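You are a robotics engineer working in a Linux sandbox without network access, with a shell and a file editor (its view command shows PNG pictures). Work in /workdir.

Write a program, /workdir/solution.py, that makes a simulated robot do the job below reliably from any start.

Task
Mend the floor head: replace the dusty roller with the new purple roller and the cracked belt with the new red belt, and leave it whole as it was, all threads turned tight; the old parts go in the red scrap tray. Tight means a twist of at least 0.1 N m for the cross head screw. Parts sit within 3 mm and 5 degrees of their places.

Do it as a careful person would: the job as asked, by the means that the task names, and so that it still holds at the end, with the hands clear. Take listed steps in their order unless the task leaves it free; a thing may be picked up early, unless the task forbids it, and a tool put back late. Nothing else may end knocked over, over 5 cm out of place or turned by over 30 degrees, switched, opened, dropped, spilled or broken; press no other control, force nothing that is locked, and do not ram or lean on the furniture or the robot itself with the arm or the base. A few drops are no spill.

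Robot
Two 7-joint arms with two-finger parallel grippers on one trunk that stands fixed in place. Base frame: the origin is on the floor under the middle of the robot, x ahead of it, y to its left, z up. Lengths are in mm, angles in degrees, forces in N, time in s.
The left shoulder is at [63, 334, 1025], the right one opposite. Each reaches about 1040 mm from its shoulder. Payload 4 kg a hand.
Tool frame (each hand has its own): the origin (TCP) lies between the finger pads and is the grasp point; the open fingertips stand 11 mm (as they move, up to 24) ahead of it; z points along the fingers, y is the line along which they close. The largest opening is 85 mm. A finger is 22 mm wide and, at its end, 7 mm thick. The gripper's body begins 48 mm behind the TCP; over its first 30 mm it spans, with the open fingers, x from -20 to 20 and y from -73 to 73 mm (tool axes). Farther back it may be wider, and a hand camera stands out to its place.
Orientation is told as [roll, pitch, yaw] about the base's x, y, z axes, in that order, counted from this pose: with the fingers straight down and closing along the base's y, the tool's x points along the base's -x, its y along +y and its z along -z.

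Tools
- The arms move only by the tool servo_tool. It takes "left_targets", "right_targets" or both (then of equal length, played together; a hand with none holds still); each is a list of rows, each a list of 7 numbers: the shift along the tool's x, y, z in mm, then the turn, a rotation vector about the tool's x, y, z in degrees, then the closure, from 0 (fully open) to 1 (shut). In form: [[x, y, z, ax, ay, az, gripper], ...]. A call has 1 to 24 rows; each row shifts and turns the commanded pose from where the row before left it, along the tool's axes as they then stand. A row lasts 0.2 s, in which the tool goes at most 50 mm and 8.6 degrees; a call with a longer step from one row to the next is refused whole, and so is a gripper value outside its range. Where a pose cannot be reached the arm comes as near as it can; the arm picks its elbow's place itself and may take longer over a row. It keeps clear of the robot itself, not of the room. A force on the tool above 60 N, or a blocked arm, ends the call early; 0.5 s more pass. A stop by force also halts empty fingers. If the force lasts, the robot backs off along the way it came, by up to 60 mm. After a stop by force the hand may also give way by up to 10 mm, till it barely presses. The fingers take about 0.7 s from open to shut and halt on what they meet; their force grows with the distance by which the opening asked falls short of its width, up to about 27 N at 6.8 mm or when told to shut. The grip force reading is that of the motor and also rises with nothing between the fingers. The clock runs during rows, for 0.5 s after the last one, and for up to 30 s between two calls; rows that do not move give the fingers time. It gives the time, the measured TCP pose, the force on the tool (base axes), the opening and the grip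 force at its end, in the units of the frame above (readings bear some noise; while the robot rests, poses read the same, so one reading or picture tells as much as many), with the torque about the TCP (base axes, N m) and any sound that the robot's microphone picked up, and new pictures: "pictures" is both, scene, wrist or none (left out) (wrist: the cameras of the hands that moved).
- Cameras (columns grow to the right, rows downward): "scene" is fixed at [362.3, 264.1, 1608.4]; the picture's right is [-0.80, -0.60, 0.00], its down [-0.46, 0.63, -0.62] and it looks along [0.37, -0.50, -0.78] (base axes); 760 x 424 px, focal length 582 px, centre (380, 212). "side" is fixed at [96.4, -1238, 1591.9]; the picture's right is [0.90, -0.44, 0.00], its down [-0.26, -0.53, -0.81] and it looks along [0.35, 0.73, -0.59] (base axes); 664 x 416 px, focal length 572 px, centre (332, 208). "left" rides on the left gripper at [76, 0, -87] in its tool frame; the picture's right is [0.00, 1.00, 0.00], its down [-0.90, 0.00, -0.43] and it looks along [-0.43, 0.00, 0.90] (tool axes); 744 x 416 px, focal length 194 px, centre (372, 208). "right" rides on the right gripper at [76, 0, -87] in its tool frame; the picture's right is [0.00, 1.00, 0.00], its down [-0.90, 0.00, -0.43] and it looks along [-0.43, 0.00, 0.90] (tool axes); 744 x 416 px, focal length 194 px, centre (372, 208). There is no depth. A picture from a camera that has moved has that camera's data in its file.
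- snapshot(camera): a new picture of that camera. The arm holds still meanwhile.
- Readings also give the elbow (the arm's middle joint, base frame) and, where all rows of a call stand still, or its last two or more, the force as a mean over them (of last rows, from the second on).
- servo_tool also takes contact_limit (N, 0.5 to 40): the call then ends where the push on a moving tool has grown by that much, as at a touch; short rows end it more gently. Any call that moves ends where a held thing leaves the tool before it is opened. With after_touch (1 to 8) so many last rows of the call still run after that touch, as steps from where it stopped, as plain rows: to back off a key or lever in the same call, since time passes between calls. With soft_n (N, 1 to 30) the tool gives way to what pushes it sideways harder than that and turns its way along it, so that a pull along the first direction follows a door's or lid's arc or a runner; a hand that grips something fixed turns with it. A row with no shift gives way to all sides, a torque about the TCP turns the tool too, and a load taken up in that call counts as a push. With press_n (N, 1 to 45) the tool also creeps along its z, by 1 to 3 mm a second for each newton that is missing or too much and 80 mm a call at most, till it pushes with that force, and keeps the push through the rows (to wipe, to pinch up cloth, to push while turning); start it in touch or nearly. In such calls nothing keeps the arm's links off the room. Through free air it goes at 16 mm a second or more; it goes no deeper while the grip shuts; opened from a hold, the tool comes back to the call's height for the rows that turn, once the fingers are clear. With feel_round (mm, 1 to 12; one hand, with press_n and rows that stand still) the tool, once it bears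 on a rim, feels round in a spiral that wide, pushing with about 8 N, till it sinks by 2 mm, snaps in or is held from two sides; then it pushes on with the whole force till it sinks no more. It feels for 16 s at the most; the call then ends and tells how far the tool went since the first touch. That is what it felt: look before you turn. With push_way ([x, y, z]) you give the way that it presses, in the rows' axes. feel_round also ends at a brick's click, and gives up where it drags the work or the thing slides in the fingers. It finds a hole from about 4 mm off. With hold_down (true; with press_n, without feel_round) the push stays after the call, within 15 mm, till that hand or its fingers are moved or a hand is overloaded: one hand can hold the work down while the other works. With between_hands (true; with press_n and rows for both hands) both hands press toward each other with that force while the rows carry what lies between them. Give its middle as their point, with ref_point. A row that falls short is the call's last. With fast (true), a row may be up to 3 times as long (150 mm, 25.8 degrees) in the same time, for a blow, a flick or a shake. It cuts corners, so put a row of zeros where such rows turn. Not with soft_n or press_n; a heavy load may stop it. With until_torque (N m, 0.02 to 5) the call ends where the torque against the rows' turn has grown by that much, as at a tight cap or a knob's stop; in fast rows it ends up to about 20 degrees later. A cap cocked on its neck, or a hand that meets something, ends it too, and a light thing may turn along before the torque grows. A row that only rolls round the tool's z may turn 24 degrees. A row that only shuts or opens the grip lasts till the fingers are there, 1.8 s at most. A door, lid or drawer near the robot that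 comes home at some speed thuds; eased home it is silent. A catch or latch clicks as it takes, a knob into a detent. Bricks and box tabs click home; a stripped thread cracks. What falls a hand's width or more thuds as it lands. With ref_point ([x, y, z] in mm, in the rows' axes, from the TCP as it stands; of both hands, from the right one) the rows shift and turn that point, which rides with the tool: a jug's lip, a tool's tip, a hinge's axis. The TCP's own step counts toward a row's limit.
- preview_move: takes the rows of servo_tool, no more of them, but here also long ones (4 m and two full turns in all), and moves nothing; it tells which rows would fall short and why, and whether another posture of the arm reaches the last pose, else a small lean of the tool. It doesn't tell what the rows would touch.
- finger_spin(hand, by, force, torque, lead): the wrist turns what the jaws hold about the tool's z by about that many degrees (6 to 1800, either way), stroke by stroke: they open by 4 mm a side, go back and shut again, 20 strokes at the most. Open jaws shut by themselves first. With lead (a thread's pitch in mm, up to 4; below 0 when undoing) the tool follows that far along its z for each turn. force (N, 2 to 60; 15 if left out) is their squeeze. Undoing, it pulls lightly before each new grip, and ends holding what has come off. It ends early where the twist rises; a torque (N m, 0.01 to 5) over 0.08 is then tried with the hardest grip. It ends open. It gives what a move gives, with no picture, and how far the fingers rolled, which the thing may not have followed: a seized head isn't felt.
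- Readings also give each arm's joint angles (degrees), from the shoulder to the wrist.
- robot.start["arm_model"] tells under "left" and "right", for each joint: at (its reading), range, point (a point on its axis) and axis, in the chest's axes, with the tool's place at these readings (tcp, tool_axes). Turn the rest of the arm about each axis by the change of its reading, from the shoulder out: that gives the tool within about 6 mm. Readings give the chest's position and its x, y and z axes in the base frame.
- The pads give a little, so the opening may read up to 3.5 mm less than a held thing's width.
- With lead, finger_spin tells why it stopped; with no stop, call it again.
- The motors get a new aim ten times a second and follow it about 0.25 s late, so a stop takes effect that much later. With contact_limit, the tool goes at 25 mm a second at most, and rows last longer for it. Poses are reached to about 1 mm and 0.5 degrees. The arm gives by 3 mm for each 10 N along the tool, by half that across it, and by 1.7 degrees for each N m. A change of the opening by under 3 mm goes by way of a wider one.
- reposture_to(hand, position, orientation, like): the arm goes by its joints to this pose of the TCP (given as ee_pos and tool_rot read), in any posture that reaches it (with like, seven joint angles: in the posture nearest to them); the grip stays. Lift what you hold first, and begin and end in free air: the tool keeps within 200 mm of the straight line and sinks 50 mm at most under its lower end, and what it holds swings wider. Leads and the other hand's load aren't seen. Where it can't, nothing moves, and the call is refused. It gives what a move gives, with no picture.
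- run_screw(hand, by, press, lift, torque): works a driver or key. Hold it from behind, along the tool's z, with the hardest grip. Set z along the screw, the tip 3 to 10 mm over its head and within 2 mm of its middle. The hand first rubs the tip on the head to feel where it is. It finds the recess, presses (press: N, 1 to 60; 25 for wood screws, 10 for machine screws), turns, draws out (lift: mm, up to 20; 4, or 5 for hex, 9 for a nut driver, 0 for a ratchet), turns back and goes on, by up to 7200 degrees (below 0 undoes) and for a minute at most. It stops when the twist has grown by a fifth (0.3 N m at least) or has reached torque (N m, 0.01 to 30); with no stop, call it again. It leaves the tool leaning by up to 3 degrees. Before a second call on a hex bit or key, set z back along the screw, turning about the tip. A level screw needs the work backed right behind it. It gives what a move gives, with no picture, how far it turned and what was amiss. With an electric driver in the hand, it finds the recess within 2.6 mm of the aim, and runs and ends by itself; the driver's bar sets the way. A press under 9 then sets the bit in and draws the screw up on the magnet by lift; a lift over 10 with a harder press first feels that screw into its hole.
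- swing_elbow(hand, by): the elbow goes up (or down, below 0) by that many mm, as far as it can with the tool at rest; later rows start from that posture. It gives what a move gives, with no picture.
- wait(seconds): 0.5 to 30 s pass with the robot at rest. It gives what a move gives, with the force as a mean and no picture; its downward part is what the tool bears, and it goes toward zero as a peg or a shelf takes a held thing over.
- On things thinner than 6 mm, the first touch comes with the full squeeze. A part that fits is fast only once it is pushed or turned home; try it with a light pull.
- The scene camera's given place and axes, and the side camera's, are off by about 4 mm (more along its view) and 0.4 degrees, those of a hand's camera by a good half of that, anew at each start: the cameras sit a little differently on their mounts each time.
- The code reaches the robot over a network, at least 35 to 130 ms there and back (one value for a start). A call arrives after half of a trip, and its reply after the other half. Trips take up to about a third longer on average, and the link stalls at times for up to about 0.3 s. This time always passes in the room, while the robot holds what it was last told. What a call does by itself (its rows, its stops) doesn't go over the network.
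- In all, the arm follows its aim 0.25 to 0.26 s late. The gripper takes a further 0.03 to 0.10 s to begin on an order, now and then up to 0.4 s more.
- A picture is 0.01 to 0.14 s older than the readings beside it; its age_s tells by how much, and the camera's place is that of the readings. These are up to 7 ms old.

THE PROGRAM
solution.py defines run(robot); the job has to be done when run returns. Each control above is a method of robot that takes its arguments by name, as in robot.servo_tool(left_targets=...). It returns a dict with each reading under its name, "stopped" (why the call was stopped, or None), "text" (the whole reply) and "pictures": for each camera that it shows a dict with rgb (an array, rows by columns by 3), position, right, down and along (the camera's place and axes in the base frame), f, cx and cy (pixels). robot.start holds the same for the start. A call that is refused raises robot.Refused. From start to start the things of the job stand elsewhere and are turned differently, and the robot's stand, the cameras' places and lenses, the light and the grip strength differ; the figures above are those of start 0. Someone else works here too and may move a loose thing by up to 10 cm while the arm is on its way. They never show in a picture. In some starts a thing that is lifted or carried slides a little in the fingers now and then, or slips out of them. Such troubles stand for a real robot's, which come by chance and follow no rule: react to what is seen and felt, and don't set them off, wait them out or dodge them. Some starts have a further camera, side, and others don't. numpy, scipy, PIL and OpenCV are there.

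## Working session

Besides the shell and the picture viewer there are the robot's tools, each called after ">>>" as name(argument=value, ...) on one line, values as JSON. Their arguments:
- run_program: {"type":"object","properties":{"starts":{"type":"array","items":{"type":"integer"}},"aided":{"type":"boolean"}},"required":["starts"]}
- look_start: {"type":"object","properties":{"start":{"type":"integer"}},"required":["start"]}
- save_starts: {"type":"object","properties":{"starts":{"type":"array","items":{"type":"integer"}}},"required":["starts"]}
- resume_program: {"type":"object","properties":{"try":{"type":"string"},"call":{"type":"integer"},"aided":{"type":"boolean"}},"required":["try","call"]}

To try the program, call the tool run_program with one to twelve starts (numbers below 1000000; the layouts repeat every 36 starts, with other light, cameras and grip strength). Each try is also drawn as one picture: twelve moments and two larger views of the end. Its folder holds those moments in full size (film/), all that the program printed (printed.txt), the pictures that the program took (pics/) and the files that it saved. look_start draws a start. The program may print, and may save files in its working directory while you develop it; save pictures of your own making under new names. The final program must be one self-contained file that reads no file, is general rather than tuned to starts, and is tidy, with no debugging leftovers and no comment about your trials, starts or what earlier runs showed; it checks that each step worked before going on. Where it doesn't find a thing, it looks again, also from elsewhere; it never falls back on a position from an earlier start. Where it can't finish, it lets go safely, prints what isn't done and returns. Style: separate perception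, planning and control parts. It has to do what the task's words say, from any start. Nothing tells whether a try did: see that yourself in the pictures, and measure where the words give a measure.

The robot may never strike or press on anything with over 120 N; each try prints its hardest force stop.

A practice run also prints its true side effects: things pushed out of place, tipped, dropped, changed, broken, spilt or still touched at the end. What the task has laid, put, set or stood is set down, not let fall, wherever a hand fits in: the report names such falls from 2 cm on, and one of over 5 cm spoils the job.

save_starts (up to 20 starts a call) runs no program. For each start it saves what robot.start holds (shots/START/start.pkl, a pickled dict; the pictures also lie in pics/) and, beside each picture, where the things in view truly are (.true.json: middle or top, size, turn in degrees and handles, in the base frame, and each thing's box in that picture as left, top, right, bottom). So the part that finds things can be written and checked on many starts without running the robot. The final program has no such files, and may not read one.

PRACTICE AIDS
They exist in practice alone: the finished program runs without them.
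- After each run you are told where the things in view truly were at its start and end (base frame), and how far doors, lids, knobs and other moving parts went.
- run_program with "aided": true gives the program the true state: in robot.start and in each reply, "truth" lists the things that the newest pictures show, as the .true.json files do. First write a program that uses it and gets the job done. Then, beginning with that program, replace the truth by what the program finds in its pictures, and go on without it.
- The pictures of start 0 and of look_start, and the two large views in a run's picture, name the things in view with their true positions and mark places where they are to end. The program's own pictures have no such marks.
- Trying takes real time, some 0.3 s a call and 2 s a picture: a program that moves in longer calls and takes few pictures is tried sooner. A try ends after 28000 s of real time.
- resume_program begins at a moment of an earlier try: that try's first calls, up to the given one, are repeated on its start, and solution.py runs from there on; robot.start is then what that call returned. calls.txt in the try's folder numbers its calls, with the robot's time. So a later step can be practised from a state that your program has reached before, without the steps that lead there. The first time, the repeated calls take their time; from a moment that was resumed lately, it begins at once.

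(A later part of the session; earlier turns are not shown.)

```bash
cd /workdir; ls; wc src/*; cat src/a_head.py src/b_shapes.py
```

```text
dv.py
ed.py
h.py
last.sh
lg.sh
lib0.py
mk.py
mont.py
pics
rect.py
runs
scr.py
shots
sm.sh
solution.py
src
start0
t1.py
t10.py
t11.py
t12.py
t2.py
t3.py
t4.py
t5.py
t6.py
t7.py
t8.py
t9.py
truth_tab.py
x.py
   91   357  2755 src/a_head.py
  145   852  6663 src/b_shapes.py
  346  2371 18196 src/c_perception.py
  278  1760 13809 src/d_planning.py
  171   789  7097 src/e_control.py
  743  3514 34552 src/f_job.py
   83   367  5363 src/x_dev.py
 1857 10010 88435 total
"""Mend the floor head: swap its roller and belt, close it and turn its screws tight.

Parts of this file: geometry, shapes of the things, perception, planning, control, the job.
Lengths are in mm, angles in degrees, forces in N. Poses are 4 x 4 matrices in the base frame.
"""
import copy
import itertools
from collections import namedtuple
from contextlib import suppress

import cv2
import numpy as np
from numpy.linalg import inv, norm
from scipy import ndimage
from scipy.spatial import cKDTree
from scipy.spatial.transform import Rotation


# ======================================================================================
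# Geometry
# ======================================================================================

def shift(x=0.0, y=0.0, z=0.0):
    pose = np.eye(4)
    pose[:3, 3] = x, y, z
    return pose


def turn(x=0.0, y=0.0, z=0.0):
    """The turn by a rotation vector."""
    pose = np.eye(4)
    pose[:3, :3] = cv2.Rodrigues(np.radians([float(x), float(y), float(z)]))[0]
    return pose


def nudge(six):
    return shift(*six[:3]) @ turn(*six[3:])


def place(pose):
    return pose[:3, 3].copy()


def attitude(pose):
    return shift(*-place(pose)) @ pose


def rotvec(pose):
    return Rotation.from_matrix(pose[:3, :3]).as_rotvec(degrees=True)


def heading(pose, axis=0):
    return np.degrees(np.arctan2(pose[1, axis], pose[0, axis]))


def apply(pose, points):
    return np.asarray(points, float) @ pose[:3, :3].T + pose[:3, 3]


def apart(a, b):
    """The distance and the angle between two poses."""
    return norm(place(a) - place(b)), norm(rotvec(inv(a) @ b))


DOWN = turn(y=180)
WRIST_SEAM = -25.0


def lean_and_yaw(pose):
    """Split a tool attitude into a level rotation vector and a yaw that never crosses the wrist's stop."""
    axis = np.cross([0, 0, -1], pose[:3, 2])
    lean = axis / max(norm(axis), 1e-9) * np.degrees(np.arctan2(norm(axis), -pose[2, 2]))
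    yaw = heading(turn(*-lean) @ attitude(pose) @ DOWN)
    return lean, (yaw - WRIST_SEAM) % 360 + WRIST_SEAM


def between(a, b, share):
    """The tool pose at a share of the way from a to b."""
    (lean_a, yaw_a), (lean_b, yaw_b) = lean_and_yaw(a), lean_and_yaw(b)
    return (shift(*(place(a) + share * (place(b) - place(a)))) @ turn(*(lean_a + share * (lean_b - lean_a)))
            @ turn(z=yaw_a + share * (yaw_b - yaw_a)) @ DOWN)


def steps(a, b, length, angle):
    """Tool poses from a (left out) to b, no more than a length and an angle apart."""
    (lean_a, yaw_a), (lean_b, yaw_b) = lean_and_yaw(a), lean_and_yaw(b)
    swing = norm(lean_b - lean_a) + abs(yaw_b - yaw_a)
    count = max(1, int(np.ceil(max(apart(a, b)[0] / length, swing / angle))))
    return [between(a, b, (i + 1) / count) for i in range(count)]


# ======================================================================================
# Shapes of the things, each in its own frame
# ======================================================================================

Box = namedtuple("Box", "pose half")
Patch = namedtuple("Patch", "colour parts")
# colour gives a thing away, shape is its coloured patches, screens are its parts that may hide them,
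# solids stand for it in clearance checks and rests are the poses in which it can lie on a level.
Kind = namedtuple("Kind", "name colour shape screens solids rests")


def box(x, y, z, frame=np.eye(4)):
    low, high = np.sort([x, y, z]).T
    return Box(frame @ shift(*(low + high) / 2), (high - low) / 2)


def moved(boxes, pose):
    return [Box(pose @ solid.pose, solid.half) for solid in boxes]


def corners(solid):
    return apply(solid.pose, np.array(list(itertools.product((-1, 1), repeat=3))) * solid.half)


def rounded(half_x, half_y, radius, z):
    """The corners of an upright prism with rounded edges."""
    angles = np.radians(np.arange(7.5, 360, 15))
    ring = np.c_[np.cos(angles), np.sin(angles)]
    ring = np.sign(ring) * [half_x - radius, half_y - radius] + radius * ring
    return np.array([[*point, height] for height in z for point in ring])


FULL_OPENING = 85.0
FINGERTIP = 24.0
CAMERA_ON_HAND = np.array([76.0, 0.0, -87.0])


def hand_boxes(opening):
    """The hand in its tool frame; the fingers come first."""
    half, back = opening / 2, 13 * (opening / FULL_OPENING) ** 3
    knuckle = np.array([half + 20, -16 - back])
    link = np.array([62, -65]) - knuckle
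    boxes = []
    for side in (turn(), turn(z=180)):
        boxes += [box((-11, 11), (half, half + 7), (18 - back, FINGERTIP - back), side),
                  box((-11, 11), (half, half + 13), (-12 - back, 18 - back), side),
                  box((-19, 19), (half, half + 23), (-50, -12 - back), side),
                  box((-15, 15), (0, norm(link)), (-22, 4),
                      side @ shift(0, *knuckle) @ turn(x=np.degrees(np.arctan2(link[1], link[0]))))]
    return boxes + [box((-18, 18), (-45, 45), (-90, -54)), box((-37, 37), (-45, 45), (-90, -65)),
                    box((-45, 45), (-45, 45), (-330, -90)),
                    box((-62, -40), (-18, 18), (-120, -85)), box((45, 100), (-25, 25), (-125, -85)),
                    box((35, 80), (-45, 45), (-175, -125))]


def belt_segments():
    """The belt round its two pulleys: the small one is at +x, and y runs along their axes."""
    sections = []
    for middle, radius, angles in ((-28.3, 15.7, np.linspace(84, 276, 9)), (35.3, 9.0, np.linspace(-84, 84, 6))):
        sections += [[[middle + r * np.cos(angle), y, r * np.sin(angle)]
                      for r in (radius - BELT_THICKNESS, radius) for y in (-BELT_WIDTH / 2, BELT_WIDTH / 2)]
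                     for angle in np.radians(angles)]
    return [np.array(a + b) for a, b in zip(sections, sections[1:] + sections[:1])]


def bristle_tufts(row):
    """The tufts of one of the roller's three V-shaped rows: white, yellow, green."""
    along = np.arange(-78.0, 79, 6)
    angles = np.radians(58.5 + 120 * row - 1.5 * np.abs(along))
    return np.c_[15.5 * np.sin(angles), along, 15.5 * np.cos(angles)]


# The head's frame lies in the middle of the housing's top; its y points to the belt, its x to the wheels.
HEAD_HEIGHT = 60.0
PLATE_SEAT = shift(30.5, -3, 0)
COVER_SEAT = shift(0, 124.6, 0)
ROLLER_SEAT = shift(-38, 2.2, -20)
BELT_SEAT = shift(-9.5, 119, -20)
SCREW_HEADS = np.array([[8.0, -86, 8], [56, -72, 8], [56, 63, 8], [8, 80, 8]])
DRIVER_TIP = np.array([0.0, 0.0, -136.0])
BIT_POINT = 1.4
DRIVER_BAR = np.array([0.0, 0.0, -34.0])
ROLLER_MIDDLE = np.array([0.0, 13.0, 0.0])
ROLLER_WIDTH = 37.0
BELT_WIDTH = 9.0
BELT_THICKNESS = 3.1
COVER_HANDLE = box((-18, 18), (-6, 6), (0, 13.8))
OPEN_HEAD_WALLS = [box((-14, 68), (-100, 101), (-60, -1)), box((-68, -62), (-100, 101), (-60, -1))]

PLATE = Kind(
    "sole plate", "red",
    [Patch("red", [corners(box((-42.4, -39.5), (-78.4, 90.6), (5.1, 7)))])],
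    [box((-8.5, 8.5), (-23.5, 23.5), (0, 17.5))],
    [box((-99, 38), (-97, 113), (-6, 9)), box((-8, 8), (-23, 23), (0, 17))],
    [shift(z=2.4) @ turn(y=3.6), shift(z=HEAD_HEIGHT)])
COVER = Kind(
    "belt cover", "yellow",
    [Patch("yellowish", [corners(solid) for solid in (
        COVER_HANDLE, box((-67.7, 67.7), (-20.3, 18.1), (0, 2.5)), box((-67.7, 67.7), (15.6, 18.1), (-41, 2.5)),
        box((-67.7, -65.2), (-22.3, 18.1), (-41, 2.5)), box((65.2, 67.7), (-22.3, 18.1), (-41, 2.5)))])],
    [],
    [box((-68, 68), (-23, 18), (-40, 3)), COVER_HANDLE],
    [shift(z=40), shift(z=HEAD_HEIGHT)])
HEAD = Kind(
    "floor head", "yellow",
    [Patch("yellowish", [apply(COVER_SEAT, corners(solid))
                         for solid in (box((-67.7, 67.7), (-20.3, 18.1), (-42.4, 2.5)), COVER_HANDLE)]),
     Patch("red", [apply(PLATE_SEAT, part) for part in PLATE.shape[0].parts])],
    [box((-69, 69), (-101, 104), (-50, 1)), box((-9, 9), (90, 113), (0, 8)), box((-69, 69), (95, 104), (0, 5)),
     *moved(PLATE.screens, PLATE_SEAT)],
    [box((-68, 68), (-100, 101), (-60, 0)), box((-56, 50), (101, 126), (-60, -6)),
     box((70, 122), (-69, -55), (-50, 4)), box((70, 122), (55, 69), (-50, 4)), box((68, 102), (-55, 55), (-40, -5)),
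     box((68, 142), (-22, 22), (-45, 0))],
    [shift(z=HEAD_HEIGHT)])
ROLLER = Kind(
    "new roller", "purple",
    [Patch("purple", [apply(turn(x=90), rounded(12, 12, 12, (-84.6, 84.6)))])],
    [],
    [box((-17, 17), (-97, 123), (-17, 17))],
    [shift(z=20) @ turn(z=90)])
BELT = Kind(
    "new belt", "red",
    [Patch("red", belt_segments())],
    [],
    [box((-44, 44), (-4.5, 4.5), (-14, 14))],
    [shift(z=4.5) @ turn(x=90), shift(z=12.4) @ turn(y=6.3), shift(z=21)])
DRIVER = Kind(
    "screwdriver", "red",
    [Patch("red", [np.vstack([rounded(20, 20.3, 5.4, (-20, 81)), rounded(17, 17.3, 2, (-23, 84))])])],
    [],
    [box((-21, 21), (-21, 21), (-48, 84)), box((-3, 3), (-3, 3), (-136, -48))],
    [shift(z=142)])
DRIVER_STAND = box((-35, 35), (-50, 50), (-142, -72))
# The old parts have no telling colour; they show as what has changed since an earlier picture.
OLD_ROLLER = ROLLER._replace(name="dusty roller", colour="changed",
                             shape=[Patch("changed", [apply(turn(x=90), rounded(14, 14, 14, (-123, 97)))])])
OLD_BELT = BELT._replace(name="cracked belt", colour="changed", shape=[Patch("changed", belt_segments())])
TRAY = Kind(
    "scrap tray", "red",
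    [Patch("red", [np.vstack([rounded(127.5, 55, 8, (24,)), rounded(124.5, 52, 8, (0,))])])],
    [],
    [box((-128, 128), (-55, 55), (0, 24))],
    [shift()])
```

```bash
cd /workdir; cat src/c_perception.py
```

```text
# ======================================================================================
# Perception
# ======================================================================================

Fit = namedtuple("Fit", "pose share count")

# For each colour: a mix of the channels that falls across the thing's outline, and a test for its pixels.
COLOURS = {
    "red": ((1, -2, 1), lambda r, g, b: (r - np.maximum(g, b) > 0.25 * r + 4) & (r - 2 * g + b > 0.2 * r)),
    "yellow": ((0, 1, -1), lambda r, g, b: (g - b > 0.5 * g + 4) & (g > 0.66 * r) & (g < 1.05 * r)),
    "yellowish": ((0, 1, -1), lambda r, g, b: (g - b > 0.2 * g + 4) & (g > 0.6 * r) & (g < 1.05 * r)),
    "purple": ((1, -2, 1), lambda r, g, b: (b - g > 0.3 * b + 4) & (r - g > 0.08 * b) & (b > r)),
    "green": ((-1, 2, -1), lambda r, g, b: (g - r > 0.3 * g + 3) & (g - b > 0.15 * g)),
}


class View:
    """A hand camera's picture with the camera's pose and the boxes that may stand in its way."""

    def __init__(self, picture, hand, blockers):
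        rgb = picture["rgb"].astype(np.float32)
        self.told = np.eye(4)
        self.told[:3] = np.column_stack([picture[key] for key in ("right", "down", "along", "position")])
        self.focal, self.centre = picture["f"], np.array([picture["cx"], picture["cy"]]) - 0.5
        self.size = np.array(rgb.shape[1::-1])
        self.hand, self.tool, self.blockers = hand, hand.pose, blockers
        bright = rgb.max(2)
        greys = rgb[(np.ptp(rgb, axis=2) < 0.25 * bright) & (bright > 60) & (bright < 250)]
        cast = np.median(greys / greys.mean(1, keepdims=True), axis=0) if len(greys) else np.ones(3, np.float32)
        self.rgb = cv2.GaussianBlur(rgb / cast, (0, 0), 0.6)
        self.layers = {}

    @property
    def camera(self):
        return self.hand.base_fix @ self.told @ self.hand.mount_fix

    def layer(self, colour):
        """The colour's contrast picture and its mask."""
        if colour not in self.layers:
            mix, test = COLOURS[colour]
            self.layers[colour] = self.rgb @ np.float32(mix), test(*cv2.split(self.rgb)).astype(np.float32)
        return self.layers[colour]

    def compare(self, earlier, level):
        """Add the layer of what has changed since an earlier view from the same place."""
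        spots = self.on_level(np.indices(self.size).T.reshape(-1, 2), level).reshape(self.rgb.shape)
        now, before = np.log(self.rgb + 12), np.log(sample(earlier.rgb, earlier.project(spots)) + 12)
        now -= np.median(now - before, axis=(0, 1))
        change = np.maximum(cv2.erode(before, None) - now, now - cv2.dilate(before, None)).max(2)
        change = ndimage.grey_closing(change, 3)
        self.layers["changed"] = 100 * change, np.float32(change > 0.2)

    def project(self, points):
        local = apply(inv(self.camera), points)
        return self.centre + self.focal * local[..., :2] / np.maximum(local[..., 2:], 5.0)

    def on_level(self, pixels, height):
        rays = np.c_[(pixels - self.centre) / self.focal, np.ones(len(pixels))] @ self.camera[:3, :3].T
        return place(self.camera) + rays * (height - self.camera[2, 3]) / np.minimum(rays[:, 2:], -1e-3)

    def shows(self, points, blockers=()):
        """Which of the points lie in the picture with nothing known in front of them."""
        pixels = self.project(points)
        shown = np.all((pixels > 3) & (pixels < self.size - 4), axis=1)
        for solid in [*self.blockers, *blockers]:
            into = inv(solid.pose)
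            eye = apply(into, place(self.camera))
            rays = apply(into, points) - eye + 1e-9
            first, second = (-solid.half - eye) / rays, (solid.half - eye) / rays
            enter, leave = np.minimum(first, second).max(1), np.maximum(first, second).min(1)
            shown &= ~((enter < leave) & (enter < 1) & (enter > 0))
        return shown


def sample(picture, pixels):
    pixels = np.float32(pixels)
    return cv2.remap(picture, pixels[..., 0], pixels[..., 1], cv2.INTER_LINEAR, borderMode=cv2.BORDER_REPLICATE)


def draw(view, parts, pose, zoom=1):
    """The silhouette of convex parts, and the corners round each part's own outline."""
    canvas = np.zeros(view.size[::-1] * zoom, np.uint8)
    pixels = np.float32(view.project(apply(pose, np.concatenate(parts))))
    rims = []
    for part, spots in zip(parts, np.split(pixels, np.cumsum([len(part) for part in parts]))):
        rim = cv2.convexHull(spots, returnPoints=False)[:, 0]
        cv2.fillConvexPoly(canvas, np.int32(np.round(spots[rim] * zoom * 16)), 1, shift=4)
        rims.append(part[rim])
    return canvas, rims


def outline(view, parts, pose, blockers):
    """Points of a thing that lie on its visible silhouette, and their outward directions in the picture."""
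    canvas, rims = draw(view, parts, pose, zoom=2)
    starts, ends = np.concatenate(rims), np.concatenate([np.roll(rim, -1, axis=0) for rim in rims])
    runs = view.project(apply(pose, ends)) - view.project(apply(pose, starts))
    lengths = np.clip(norm(runs, axis=1), 1e-6, 400)
    marks = np.interp(np.arange(1, lengths.sum(), 2.0), np.append(0, np.cumsum(lengths)), np.arange(len(runs) + 1))
    edge = np.minimum(marks.astype(int), len(runs) - 1)
    points = starts[edge] + (marks - edge)[:, None] * (ends - starts)[edge]
    normals = (runs[:, ::-1] * [1, -1] / np.maximum(norm(runs, axis=1), 1e-6)[:, None])[edge]
    shown = view.shows(apply(pose, points), blockers)
    points, normals = points[shown], normals[shown]
    beside = view.project(apply(pose, points))[:, None] + normals[:, None] * [[1.0], [2.5]]
    beside = np.int32(np.round(2 * beside))
    free = ~canvas[beside[..., 1], beside[..., 0]].any(1)
    return points[free], normals[free]


def edge_offsets(view, colour, pixels, normals, reach):
    """How far along each normal the colour ends; nan where it does not."""
    contrast, mask = view.layer(colour)
    along = np.arange(-reach - 2.5, reach + 2.6, 0.5)
    lines = pixels[:, None] + along[:, None] * normals[:, None]
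    profile, inside = sample(contrast, lines), sample(mask, lines)
    fall = profile[:, 3:-5] - profile[:, 5:-3]
    before, here, after = fall[:, :-2], fall[:, 1:-1], fall[:, 2:]
    usable = (here >= before) & (here >= after) & (here > 4) & (inside[:, 3:-7] > 0.3) & (inside[:, 10:] < 0.5)
    best = np.argmax(usable * np.sqrt(np.abs(here)) * np.exp(-(along[5:-5] / reach) ** 2), axis=1)
    pick = np.arange(len(best)), best
    peak = 0.25 * (before[pick] - after[pick]) / np.minimum(before[pick] - 2 * here[pick] + after[pick], -1e-6)
    return np.where(usable[pick], along[5:-5][best] + peak, np.nan)


def outline_errors(view, shape, pose, blockers, reach):
    """The outline's errors in pixels, and their slopes by the thing's pose and by the camera's mount."""
    errors, slopes = [np.zeros(0)], [np.zeros((0, 12))]
    to_camera = inv(view.camera) @ pose
    for patch in shape:
        points, normals = outline(view, patch.parts, pose, blockers)
        if len(points):
            errors.append(edge_offsets(view, patch.colour, view.project(apply(pose, points)), normals, reach))
            local = apply(to_camera, points)
            grade = np.c_[normals, -(normals * local[:, :2]).sum(1) / local[:, 2]] * view.focal / local[:, 2:]
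            own = grade @ to_camera[:3, :3]
            slopes.append(np.c_[own, np.radians(np.cross(points, own)), -grade, np.radians(np.cross(grade, local))])
    return np.concatenate(errors), np.concatenate(slopes)


def fit(views, kind, pose, spread, blockers=(), reach=10, calibrate=False):
    """Lay a thing's outline on the colour edges in the views.

    spread tells how far each of the six freedoms may leave the first guess.
    calibrate corrects the camera's mount as well.
    """
    hand, guess = views[0].hand, pose
    stiffness = 1 / np.maximum([*spread, *np.multiply(calibrate, [2.5, 2.5, 2.5, 0.25, 0.25, 0.25])], 1e-4) ** 2
    for span in (reach, reach, reach, 0.6 * reach, 0.6 * reach, 3, 3, 2, 2, 2):
        span = max(2, round(span))
        found = [outline_errors(view, kind.shape, pose, [*blockers, *moved(kind.screens, pose)], span) for view in views]
        errors, slopes = map(np.concatenate, zip(*found))
        seen = ~np.isnan(errors)
        weighted = slopes[seen].T / (1 + (errors[seen] / (0.4 * span)) ** 2) ** 2
        gone = inv(guess) @ pose
        drift = np.concatenate([place(gone), rotvec(gone), place(hand.mount_fix), rotvec(hand.mount_fix)])
        drift[6:] *= calibrate
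        step = np.linalg.solve(weighted @ slopes[seen] + np.diag(stiffness), weighted @ errors[seen] - stiffness * drift)
        pose = pose @ nudge(step[:6])
        if calibrate:
            hand.mount_fix = hand.mount_fix @ nudge(step[6:])
    count = int((np.abs(errors[seen]) < 1.2).sum())
    return Fit(pose, count / max(len(errors), 1), count)


def merit(found):
    return found.count * found.share ** 2


def convincing(found):
    return found is not None and found.share > 0.5 and found.count > 50


def blobs(view, colour):
    """The pixels of each patch of a colour; small gaps are bridged."""
    mask = view.layer(colour)[1] > 0
    labels, count = ndimage.label(ndimage.binary_dilation(mask, iterations=3 if colour == "purple" else 1))
    patches = [np.argwhere(mask & (labels == label))[:, ::-1] for label in range(1, count + 1)]
    return [pixels[::1 + len(pixels) // 400] for pixels in patches if len(pixels) > 40]


def overlap(view, patch, pose, blockers):
    """How well a patch's silhouette covers its colour and nothing more, from 0 to 1."""
    if not view.shows(apply(pose, [np.concatenate(patch.parts).mean(0)]), blockers)[0]:
        return 0.0
    canvas = draw(view, patch.parts, pose)[0]
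    left, top, width, height = cv2.boundingRect(canvas)
    window = np.s_[max(top - 8, 0):top + height + 8, max(left - 8, 0):left + width + 8]
    drawn, seen = (cv2.GaussianBlur(np.float32(layer[window]), (0, 0), 2)
                   for layer in (canvas, view.layer(patch.colour)[1]))
    return np.minimum(drawn, seen).sum() / (np.maximum(drawn, seen)[drawn > 1e-3].sum() + 50)


def extent(kind):
    """The middle of a thing's coloured part and its lengths along its axes."""
    points = np.concatenate(kind.shape[0].parts)
    return (points.min(0) + points.max(0)) / 2, np.ptp(points, axis=0)


def tumbles(kind):
    """Poses over a level in which a fallen thing may have come to lie."""
    middle, lengths = extent(kind)
    sides = [turn(z=90)] if lengths.argmax() == 1 else [turn(x=(90 if kind is COVER else 45) * i) for i in range(4)]
    for side, slope, height in itertools.product(sides, (-22, 0, 22), (10, 30, 50, 70)):
        yield shift(z=height) @ turn(y=slope) @ side @ shift(*-middle)


def guesses(view, kind, rests):
    """Poses in which a thing that lies in one of some rests would give rise to a blob of the view."""
    middle, lengths = extent(kind)
    for pixels, rest in itertools.product(blobs(view, kind.colour), rests):
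        spots = view.on_level(pixels, apply(rest, middle)[2])[:, :2]
        centre, sides, angle = cv2.minAreaRect(np.float32(spots))
        if 0.4 < max(sides) / lengths.max() < 3 and norm(centre - view.camera[:2, 3]) < 500:
            for yaw in angle + np.arange(0, 360, 90):
                pose = turn(z=yaw) @ rest
                yield shift(*(centre - apply(pose, middle)[:2])) @ pose


def search(views, kind, levels, blockers=(), last=None, fallen=False):
    """The best fit of a thing anywhere in the views, or None.

    The plate and the standing cover look alike from both ends, so they are taken to face about as they last did.
    """
    rests = [shift(z=level) @ rest for rest in (tumbles(kind) if fallen else kind.rests) for level in levels]
    poses = [pose for view in views for pose in guesses(view, kind, rests)]
    if last is not None and (kind is PLATE or kind is COVER and not fallen):
        poses = [pose for pose in poses if pose[:3, 0] @ last[:3, 0] > 0]
    poses.sort(key=lambda pose: -sum(overlap(view, patch, pose, blockers) for view in views for patch in kind.shape))
    chosen = []
    for pose in poses:
        if len(chosen) < (50 if fallen else 12) and all(max(apart(pose, other)) > 10 + 5 * fallen for other in chosen):
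            chosen.append(pose)
    fits = (fit(views, kind, pose, freedoms(kind, pose, fallen), blockers) for pose in chosen)
    return max(fits, key=merit, default=None)


def freedoms(kind, pose, fallen):
    """How far a lying thing may be from a guess, in its own axes. The plate's thin stripe hardly tells its height."""
    if fallen:
        return [15, 15, 15, 10, 0 if extent(kind)[1].argmax() == 1 else 10, 10]
    upright = np.abs(pose[2, :3]) > 0.7
    return [*np.where(upright, 0 if kind is PLATE else 5, 20), *np.where(upright, 10, 0.02)]


def bristle_match(view, pose):
    """How well the roller's bristle rows lie on their colours and break up the purple of its body."""
    eye = apply(inv(pose), place(view.camera))[::2]
    purple = view.layer("purple")[0]
    body = np.percentile(sample(purple, view.project(apply(pose, bristle_tufts(0) * [0, 1, 0]))), 70) + 1
    match = 0.0
    for row, colour in enumerate((None, "yellow", "green")):
        tufts = bristle_tufts(row)
        rays = (eye - tufts[:, ::2]) / norm(eye - tufts[:, ::2], axis=1, keepdims=True)
        in_line = np.abs(tufts[:, 0] * rays[:, 1] - tufts[:, 2] * rays[:, 0]) < 11
        in_front = (tufts[:, ::2] * rays).sum(1) > 0
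        shown, pixels = view.shows(apply(pose, tufts)), view.project(apply(pose, tufts))
        match += 2 * (0.6 - np.clip(sample(purple, pixels).ravel() / body, 0, 1))[shown & in_line & in_front].sum()
        if colour:
            match += (sample(view.layer(colour)[1], pixels).ravel() - 0.5)[shown & (in_front | ~in_line)].sum()
    return match


def rolled(views, pose, flips=(0, 180)):
    """Turn a fitted roller end for end and about its axis till its bristle rows match."""
    def match(candidate):
        return sum(bristle_match(view, candidate) for view in views)

    pose = max((pose @ turn(z=flip) @ turn(y=roll) for flip in flips for roll in range(0, 360, 4)), key=match)
    return max((pose @ turn(y=roll) for roll in np.arange(-4, 4.1, 0.5)), key=match)


def aimed_by_bit(view, pose):
    """Swing the held driver's pose about its grip till the bit is where it shows against the yellow cover."""
    along, across = np.meshgrid(np.arange(-20, 24, 0.1), np.arange(-8, 8.1, 0.2), indexing="ij")
    rgb = sample(view.rgb, view.project(apply(pose, DRIVER_TIP + np.dstack([along, across, 0 * along]))))
    yellow = (rgb[..., 1] - rgb[..., 2]) / (rgb[..., 1] + 1)
    steel = yellow < 0.6 * np.percentile(yellow, 70)
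    widths = steel.sum(1)
    full = np.median(widths[-50:])
    narrow = np.flatnonzero(widths < 9)
    if not 15 < full < 50 or not len(narrow):
        return None
    x, y = along[narrow[-1], 0] - BIT_POINT, across[narrow[-1]:][steel[narrow[-1]:]].mean()
    return pose @ turn(*np.degrees(np.array([-y, x]) / DRIVER_TIP[2]))


def locate(views, kind, table, blockers, last, fallen):
    """The pose of a thing that lies about, or None; last is where it was last known to be."""
    fits = [search(views, kind, [table], blockers, last, fallen)]
    if last is not None and kind is not PLATE and not fallen:
        fits.append(fit(views, kind, last, (10, 10, 10, 3, 3 * (kind is not ROLLER), 5), blockers))
    found = max(filter(convincing, fits), key=merit, default=None)
    if found is None:
        return None
    if kind is DRIVER:
        return fit(views, kind, shift(*place(found.pose)), (10, 10, 5, 0, 0, 0), blockers).pose
    return rolled(views, found.pose) if kind is ROLLER else found.pose


def still_there(view, kind, pose, table, blockers):
    """Whether a view shows a thing at a pose, and not better anywhere else."""
    here = fit([view], kind, pose, (1.5, 1.5, 1.5, 0, 0, 0), blockers, reach=4)
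    elsewhere = search([view], kind, [table], blockers, pose)
    if convincing(elsewhere) and apart(elsewhere.pose, pose)[0] > 15 and merit(elsewhere) > 1.3 * merit(here):
        return False
    return here.share > 0.35


def in_fingers(view, holder):
    """The fit of a held thing. It may have slid and swung between the pads; a pinched one may also sit askew."""
    kind, pads = holder.load.kind, holder.pose @ shift(z=FINGERTIP - 6)
    grip = inv(pads) @ holder.load_pose
    held = kind._replace(shape=[Patch(colour, [apply(grip, part) for part in parts]) for colour, parts in kind.shape],
                         screens=moved(kind.screens, grip))
    sideways, askew = float(view.hand is holder and kind is not PLATE), 3 * holder.pinching
    starts = ((0, 0), (-30, 0), (-12, 0), (12, 0), (30, 0), (0, -20), (0, -8), (0, 8), (0, 20))
    fits = [fit([view], held, pads @ shift(x=slide) @ turn(y=swing), (6, sideways, 3, askew, 5, askew))
            for slide, swing in starts]
    best = max(fits, key=lambda found: merit(found) * (1.15 if found is fits[0] else 1))
    centred = shift(y=0 if holder.pinching else -(inv(pads) @ best.pose)[1, 3])
    if kind is ROLLER:
        grip = inv(best.pose) @ rolled([view], best.pose @ grip, flips=(0,))
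    return best._replace(pose=best.pose @ centred @ grip)


def driver_in_fingers(view, pose):
    """The held driver's pose, or None: its body tells how deep it sits in the fingers, its bit how it leans."""
    for depths in ((0, -6, 6, 12), (0,)):
        body = max((fit([view], DRIVER, pose @ shift(z=depth), (0.1, 0.5, 6, 0, 0, 0)) for depth in depths), key=merit)
        pose = aimed_by_bit(view, body.pose)
        if pose is None:
            break
    return pose


def bare_table(views, points, blockers):
    """Which points on the table are free of wood, mats and the like in at least one view."""
    bare = np.zeros(points.shape[:2], bool)
    for view in views:
        rgb = sample(view.rgb, view.project(points))
        tint = np.ptp(rgb, axis=2)
        plain = (tint < 0.25 * rgb.max(2)) | (rgb[..., 1] - rgb.min(2) < 0.25 * tint)
        bare |= plain & view.shows(points.reshape(-1, 3), blockers).reshape(bare.shape)
    return ndimage.binary_opening(bare)
```

```bash
cd /workdir; cat src/d_planning.py
```

```text
# ======================================================================================
# Planning
# ======================================================================================

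# tool is the tool's pose in the thing's frame; cost ranks grasps that are equally clear.
# cant is the angle by which the pads meet the thing askew, and by which they then set it straight.
Grasp = namedtuple("Grasp", "tool opening width cost cant", defaults=[0])

SHOULDERS = {"left": np.array([60.0, 330.0, 1025.0]), "right": np.array([60.0, -330.0, 1025.0])}
WRIST = np.array([0.0, 0.0, -309.5])
ARM_LENGTH = 728.0
CELL = 3.0
MAP_CORNER = np.array([-190.0, -420.0])
MAP_CELLS = (145, 300)
CLUTTER_HEIGHT = 22.0
BELT_HOLD = (10, -9.5)


def overreach(side, tool):
    return max(norm(apply(tool, WRIST) - SHOULDERS[side]) - ARM_LENGTH, 0.0)


def skin(boxes, spacing=14.0):
    """Points all over the faces of boxes."""
    points = []
    for solid in boxes:
        axes = [np.linspace(-1, 1, 2 + int(2 * half / spacing)) for half in solid.half]
        grid = np.stack(np.meshgrid(*axes), -1).reshape(-1, 3)
        points.append(apply(solid.pose, grid[np.abs(grid).max(1) == 1] * solid.half))
    return np.concatenate(points)


def distance(points, solid):
    """The least distance of points from a box; below zero inside it."""
    beyond = np.abs(apply(inv(solid.pose), points)) - solid.half
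    return (norm(np.maximum(beyond, 0), axis=1) + np.minimum(beyond.max(1), 0)).min()


class Bench:
    """What is known of the work place: the head, the things about it and the bare table."""

    def __init__(self, head):
        self.head = head
        self.table = head[2, 3] - HEAD_HEIGHT
        self.fixtures = moved(HEAD.solids, head)
        self.things = {}
        self.fallen = set()
        self.vacated = {}
        self.failed_grasps = []
        self.room = np.full(MAP_CELLS, 100.0)

    def note(self, kind, pose):
        self.things[kind.name] = kind, pose

    def forget(self, kind):
        pose = self.things.pop(kind.name)[1]
        if kind.name not in self.fallen:
            self.vacated[kind.name] = pose
        self.fallen.discard(kind.name)

    def note_fall(self, kind, pose):
        self.note(kind, shift(z=self.table - pose[2, 3]) @ pose)
        self.fallen.add(kind.name)

    def pose(self, kind):
        return self.things.get(kind.name, (kind, None))[1]

    def map_table(self, views):
        """Note how far each cell of the table is from the nearest one that is not bare."""
        cells = np.moveaxis(np.indices(MAP_CELLS), 0, -1) * CELL + MAP_CORNER
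        points = apply(self.head, np.dstack([cells, np.full(MAP_CELLS, -HEAD_HEIGHT)]))
        bare = bare_table(views, points, self.fixtures)
        bare[0] = False
        self.room = CELL * (ndimage.distance_transform_edt(bare) - ndimage.distance_transform_edt(~bare))

    def room_at(self, points):
        cells = (apply(inv(self.head), points)[..., :2] - MAP_CORNER) / CELL
        return ndimage.map_coordinates(self.room, np.moveaxis(cells, -1, 0), order=1)

    def solids(self, without=None):
        return self.fixtures + [solid for kind, pose in self.things.values() if kind is not without
                                for solid in moved(kind.solids, pose)]

    def screens(self, kind):
        """What may hide a thing; a fallen one may lie in the open head."""
        if kind.name in self.fallen:
            return moved(OPEN_HEAD_WALLS, self.head)
        return self.solids(kind)

    def in_channel(self, roller):
        """Whether a roller lies so deep in the head that no fingers fit beside it."""
        x, y, z = apply(inv(self.head @ ROLLER_SEAT) @ roller, ROLLER_MIDDLE) - ROLLER_MIDDLE
        return abs(x) < 12 and abs(y) < 30 and z < 16

    def in_tray(self, kind):
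        spine = corners(kind.solids[0]) * (kind.solids[0].half > 20)
        return np.all(np.abs(apply(inv(self.pose(TRAY)) @ self.pose(kind), spine)) < (125, 45, 35))

    def backdrop(self):
        """The space behind the work, where leaflets lean, is kept out of."""
        backs = [apply(inv(self.head) @ pose, corners(solid))[:, 0].max()
                 for kind, pose in self.things.values() if kind is not DRIVER for solid in kind.solids]
        frame = self.head @ shift(max([155.0, *backs]), 0, -HEAD_HEIGHT) @ turn(y=20)
        return box((0, 200), (-900, 900), (0, 330), frame)

    def clearance(self, points, without=None):
        return min(distance(points, solid) for solid in self.solids(without) + [self.backdrop()])

    def route(self, side, start, goal, body):
        """Poses that lead up, across and down to a goal, no higher than the things on the way call for."""
        points, routes = skin(body, 25), []
        for height, detour in itertools.product(range(60, 340, 20), (False, True)):
            stops = [shift(z=max(self.table + height - end[2, 3], 0)) @ end for end in (start, goal)]
            if detour:
                _, y, z = (place(stops[0]) + place(stops[1])) / 2
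                stops[1:1] = [shift(self.head[0, 3] - 70, y, z) @ attitude(end) for end in stops]
            tools = stops[:1] + [tool for a, b in zip(stops, stops[1:]) for tool in steps(a, b, 20, 10)]
            swept = np.concatenate([apply(tool, points) for tool in tools])
            gap = min(self.clearance(swept), swept[:, 2].min() - self.table - CLUTTER_HEIGHT, 12)
            gap -= 3 * max(overreach(side, tool) for tool in tools)
            routes.append((gap + 3 * min(gap - 5, 0) - height / 40 - detour / 4, stops + [goal]))
            if gap >= 12:
                break
        return max(routes, key=lambda route: route[0])[1]

    def vantage(self, point, body):
        """A clear pose of the right hand from which its camera looks down on a point."""
        points, (ahead, across, _) = skin(body, 25), point - SHOULDERS["right"]
        yaw = max(20, np.degrees(np.arctan2(across, ahead)) + 15)
        for back, height in itertools.product((30, 80, 130, 180), (230, 280, 330, 380)):
            tool = (shift(point[0] - back, point[1], self.table + height) @ turn(y=-back / 10)
                    @ turn(z=yaw) @ DOWN @ shift(*-CAMERA_ON_HAND))
            if not overreach("right", tool) and self.clearance(apply(tool, points)) > 20:
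                break
        return tool

    def allows(self, tool, opening):
        """Whether the right hand can be at a pose without overreaching or sinking into the table."""
        lowest = min(corners(solid)[:, 2].min() for solid in moved(hand_boxes(opening), tool))
        return not overreach("right", tool) and tool[2, 2] < -0.2 and lowest > self.table - 10

    def ranked(self, kind, pose, grasps):
        """The grasps in reach of the right hand, the clearest and cheapest first."""
        def worth(grasp):
            tool, hand = pose @ grasp.tool, skin(hand_boxes(grasp.opening))
            points = np.concatenate([apply(tool @ shift(z=-back), hand) for back in (0, 30, 60)])
            gap = self.clearance(points, kind)
            room = self.room_at(points[points[:, 2] < self.table + CLUTTER_HEIGHT]).min(initial=4)
            repeats = sum(np.exp(-np.hypot(*apart(tool, failed)) / 25) for failed in self.failed_grasps)
            return min(gap, 8) / 2 + 2 * min(gap - 2, 0) + max(room, -4) - grasp.cost - 5 * repeats

        return sorted((grasp for grasp in grasps if self.allows(pose @ grasp.tool, grasp.opening)), key=worth, reverse=True)

    def meetings(self, tools, giver):
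        """Those tool poses that keep a taking hand clear of the giving one and of the bench, the clearest first."""
        def gap(tool):
            points = apply(tool, skin(hand_boxes(28)[8:]))
            return min(self.clearance(points), *(distance(points, solid) for solid in giver))

        return sorted((tool for tool in tools if gap(tool) > 5), key=gap, reverse=True)

    def parking(self, kind, grip):
        """Poses on the bare table beside the head where the right hand can leave a thing, the best first."""
        def footprint(solid):
            return skin([Box(solid.pose, solid.half * (np.abs(solid.pose[2, :3]) < 0.7))], 10)

        taken = cKDTree(np.concatenate([footprint(solid) for solid in self.solids(kind)])[:, :2])
        x, y = np.mgrid[-170:131:10, 180:421:10].reshape(2, -1)
        spots, places = apply(self.head, np.c_[x, y, np.full(len(x), -HEAD_HEIGHT)]), []
        liking = x / 10 - y / 3 if kind is ROLLER else y / 60 - x / 30 if kind is PLATE else y / 10 - np.abs(x) / 10
        for yaw in range(-180, 180, 180 if kind is ROLLER else 15):
            pose = turn(z=heading(self.head) + yaw) @ rest_for(kind, grip)
            points = spots[:, None] + footprint(moved(kind.solids, pose)[0])
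            room = np.minimum(self.room_at(points), 145 - apply(inv(self.head), points)[..., 0]).min(1)
            for i in np.flatnonzero(room > 3):
                gap = taken.query(points[i, :, :2], distance_upper_bound=45)[0].min()
                if gap > 14:
                    places.append((min(room[i], 20) + min(gap, 35) - abs(yaw) / 15 + liking[i], shift(*spots[i]) @ pose))
        places.sort(key=lambda entry: -entry[0])
        if kind is ROLLER:
            places.append((0, unrolled(self.vacated[kind.name])[0]))
        hand, tried = apply(inv(grip), skin(hand_boxes(50))), []
        for _, pose in places:
            if not overreach("right", pose @ inv(grip)) and all(np.abs((pose - other) @ np.diag([50, 50, 50, 1])).max() > 15 for other in tried):
                tried.append(pose)
                if self.clearance(apply(pose, hand), kind) > 8 and self.allows(pose @ inv(grip), 50):
                    yield pose

    def plate_parking(self, grip):
        """Those parking poses of the sole plate that leave room for the belt cover."""
        trial = copy.copy(self)
        for pose in itertools.islice(self.parking(PLATE, grip), 60):
            trial.things = {**self.things, PLATE.name: (PLATE, pose)}
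            if next(trial.parking(COVER, inv(cover_grasps(np.eye(4))[0].tool)), None) is not None:
                yield pose


def rest_for(kind, grip):
    """The way of lying in which a held thing leaves the hand most upright."""
    return min(kind.rests, key=lambda rest: (rest @ inv(grip))[2, 2] + rest[2, 3] / 100)


def in_place(offset):
    """Whether a part that sits at an offset from its place is near enough."""
    gap, angle = apart(offset, np.eye(4))
    return gap < 2.4 and angle < 4


def canted(angle):
    """The move of the tool that leans it sideways about its fingertips."""
    return shift(z=FINGERTIP - 4) @ turn(x=angle) @ shift(z=4 - FINGERTIP)


def belt_grasps(pose):
    """On the faces of a belt that stands; on one run of a belt that lies flat, with a finger inside the loop."""
    grasps = []
    for pitch, yaw in itertools.product((0, -10, 10, -20, 20, -30, 30), (180, 0)):
        fingers = (shift(z=11 * abs(np.sin(np.radians(pitch)))) @ turn(y=pitch) @ turn(z=yaw) @ DOWN
                   @ shift(z=-FINGERTIP))
        if abs(pose[2, 1]) < 0.7:
            upright = turn(x=0 if pose[2, 2] > 0 else 180)
            for (x, z), cant in itertools.product((BELT_HOLD, (-15, -9), (-22, 5), (0, 2), (20, 0)), (0, -12, 12)):
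                cost = abs(pitch) / 10 + abs(cant) / 8 + 3 * (yaw == 0 or (x, z) != BELT_HOLD)
                grasps.append(Grasp(upright @ shift(x, 0, z) @ fingers @ canted(cant), 20, BELT_WIDTH, cost, cant))
            continue
        level = turn(x=-90 * np.sign(pose[2, 1]))
        for x, side, lean in itertools.product((-19, -8, 3, 12), (-1, 1), (0, 10, 20)):
            run = level @ shift(x, side * (11.2 - 0.105 * x), -8) @ turn(z=-6 * side)
            cant = lean * side * (1 if yaw == 0 else -1)
            cost = abs(pitch) / 12 + lean / 8 + (x + 19) / 15
            grasps.append(Grasp(run @ fingers @ canted(cant), 12 - (x + 19) / 10 + lean / 10, BELT_THICKNESS, cost, cant))
    return grasps


def fit_for_pulleys(grip):
    """Whether a belt is held so that the fingers pass between the pulleys."""
    x, _, z = apply(inv(grip), (0, 0, FINGERTIP))
    return grip[2, 2] < -0.92 and abs(x - BELT_HOLD[0]) < 5 and -14 < z < 0


def belt_end_holds(end):
    """Tool poses on the faces of the belt's small end (1) or big end (-1), at a slant that leaves the rest free."""
    return [shift(35 if end > 0 else -30) @ turn(y=90 * end + slant) @ turn(z=yaw) @ DOWN @ shift(z=-FINGERTIP)
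            for slant in (-40, 40) for yaw in (0, 180)]


def unrolled(pose):
    """A roller's pose without its roll, and how far its square end blocks are from level."""
    roll = np.degrees(np.arctan2(-pose[2, 0], pose[2, 2]))
    return pose @ turn(y=-roll), (roll + 45) % 90 - 45


def roller_grasps(pose):
    """Round the roller's middle, leaning with its end blocks as far as the table allows."""
    level, roll = unrolled(pose)
    lean = inv(pose) @ level @ shift(y=9) @ turn(y=np.clip(roll, -17, 17))
    return [Grasp(lean @ turn(z=yaw) @ DOWN @ shift(z=-18.5), 50, ROLLER_WIDTH, cost) for yaw, cost in ((90, 0), (270, 2))]


def plate_grasps(_):
    return [Grasp(shift(z=29) @ turn(z=yaw) @ DOWN, 32, 16, cost) for yaw, cost in ((90, 0), (270, 6))]


def cover_grasps(pose):
    """Across the handle; on the handle's ends if the cover lies on its side."""
    if pose[2, 2] > 0.8:
        return [Grasp(shift(z=27.5) @ turn(z=yaw) @ DOWN, 28, 12, cost) for yaw, cost in ((180, 0), (0, 6))]
    grasps = []
    for slant, yaw in itertools.product((-75, -65, -55, 55, 65, 75), (90, 270)):
        tool = shift(z=16.8) @ turn(x=slant) @ turn(z=yaw) @ DOWN @ shift(z=7 - FINGERTIP)
        grasps.append(Grasp(tool, 50, 36, abs(slant) / 20))
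    return grasps


def driver_grasps(_):
    return [Grasp(turn(y=-55) @ DOWN @ shift(z=-6), 70, 42, 0)]
```

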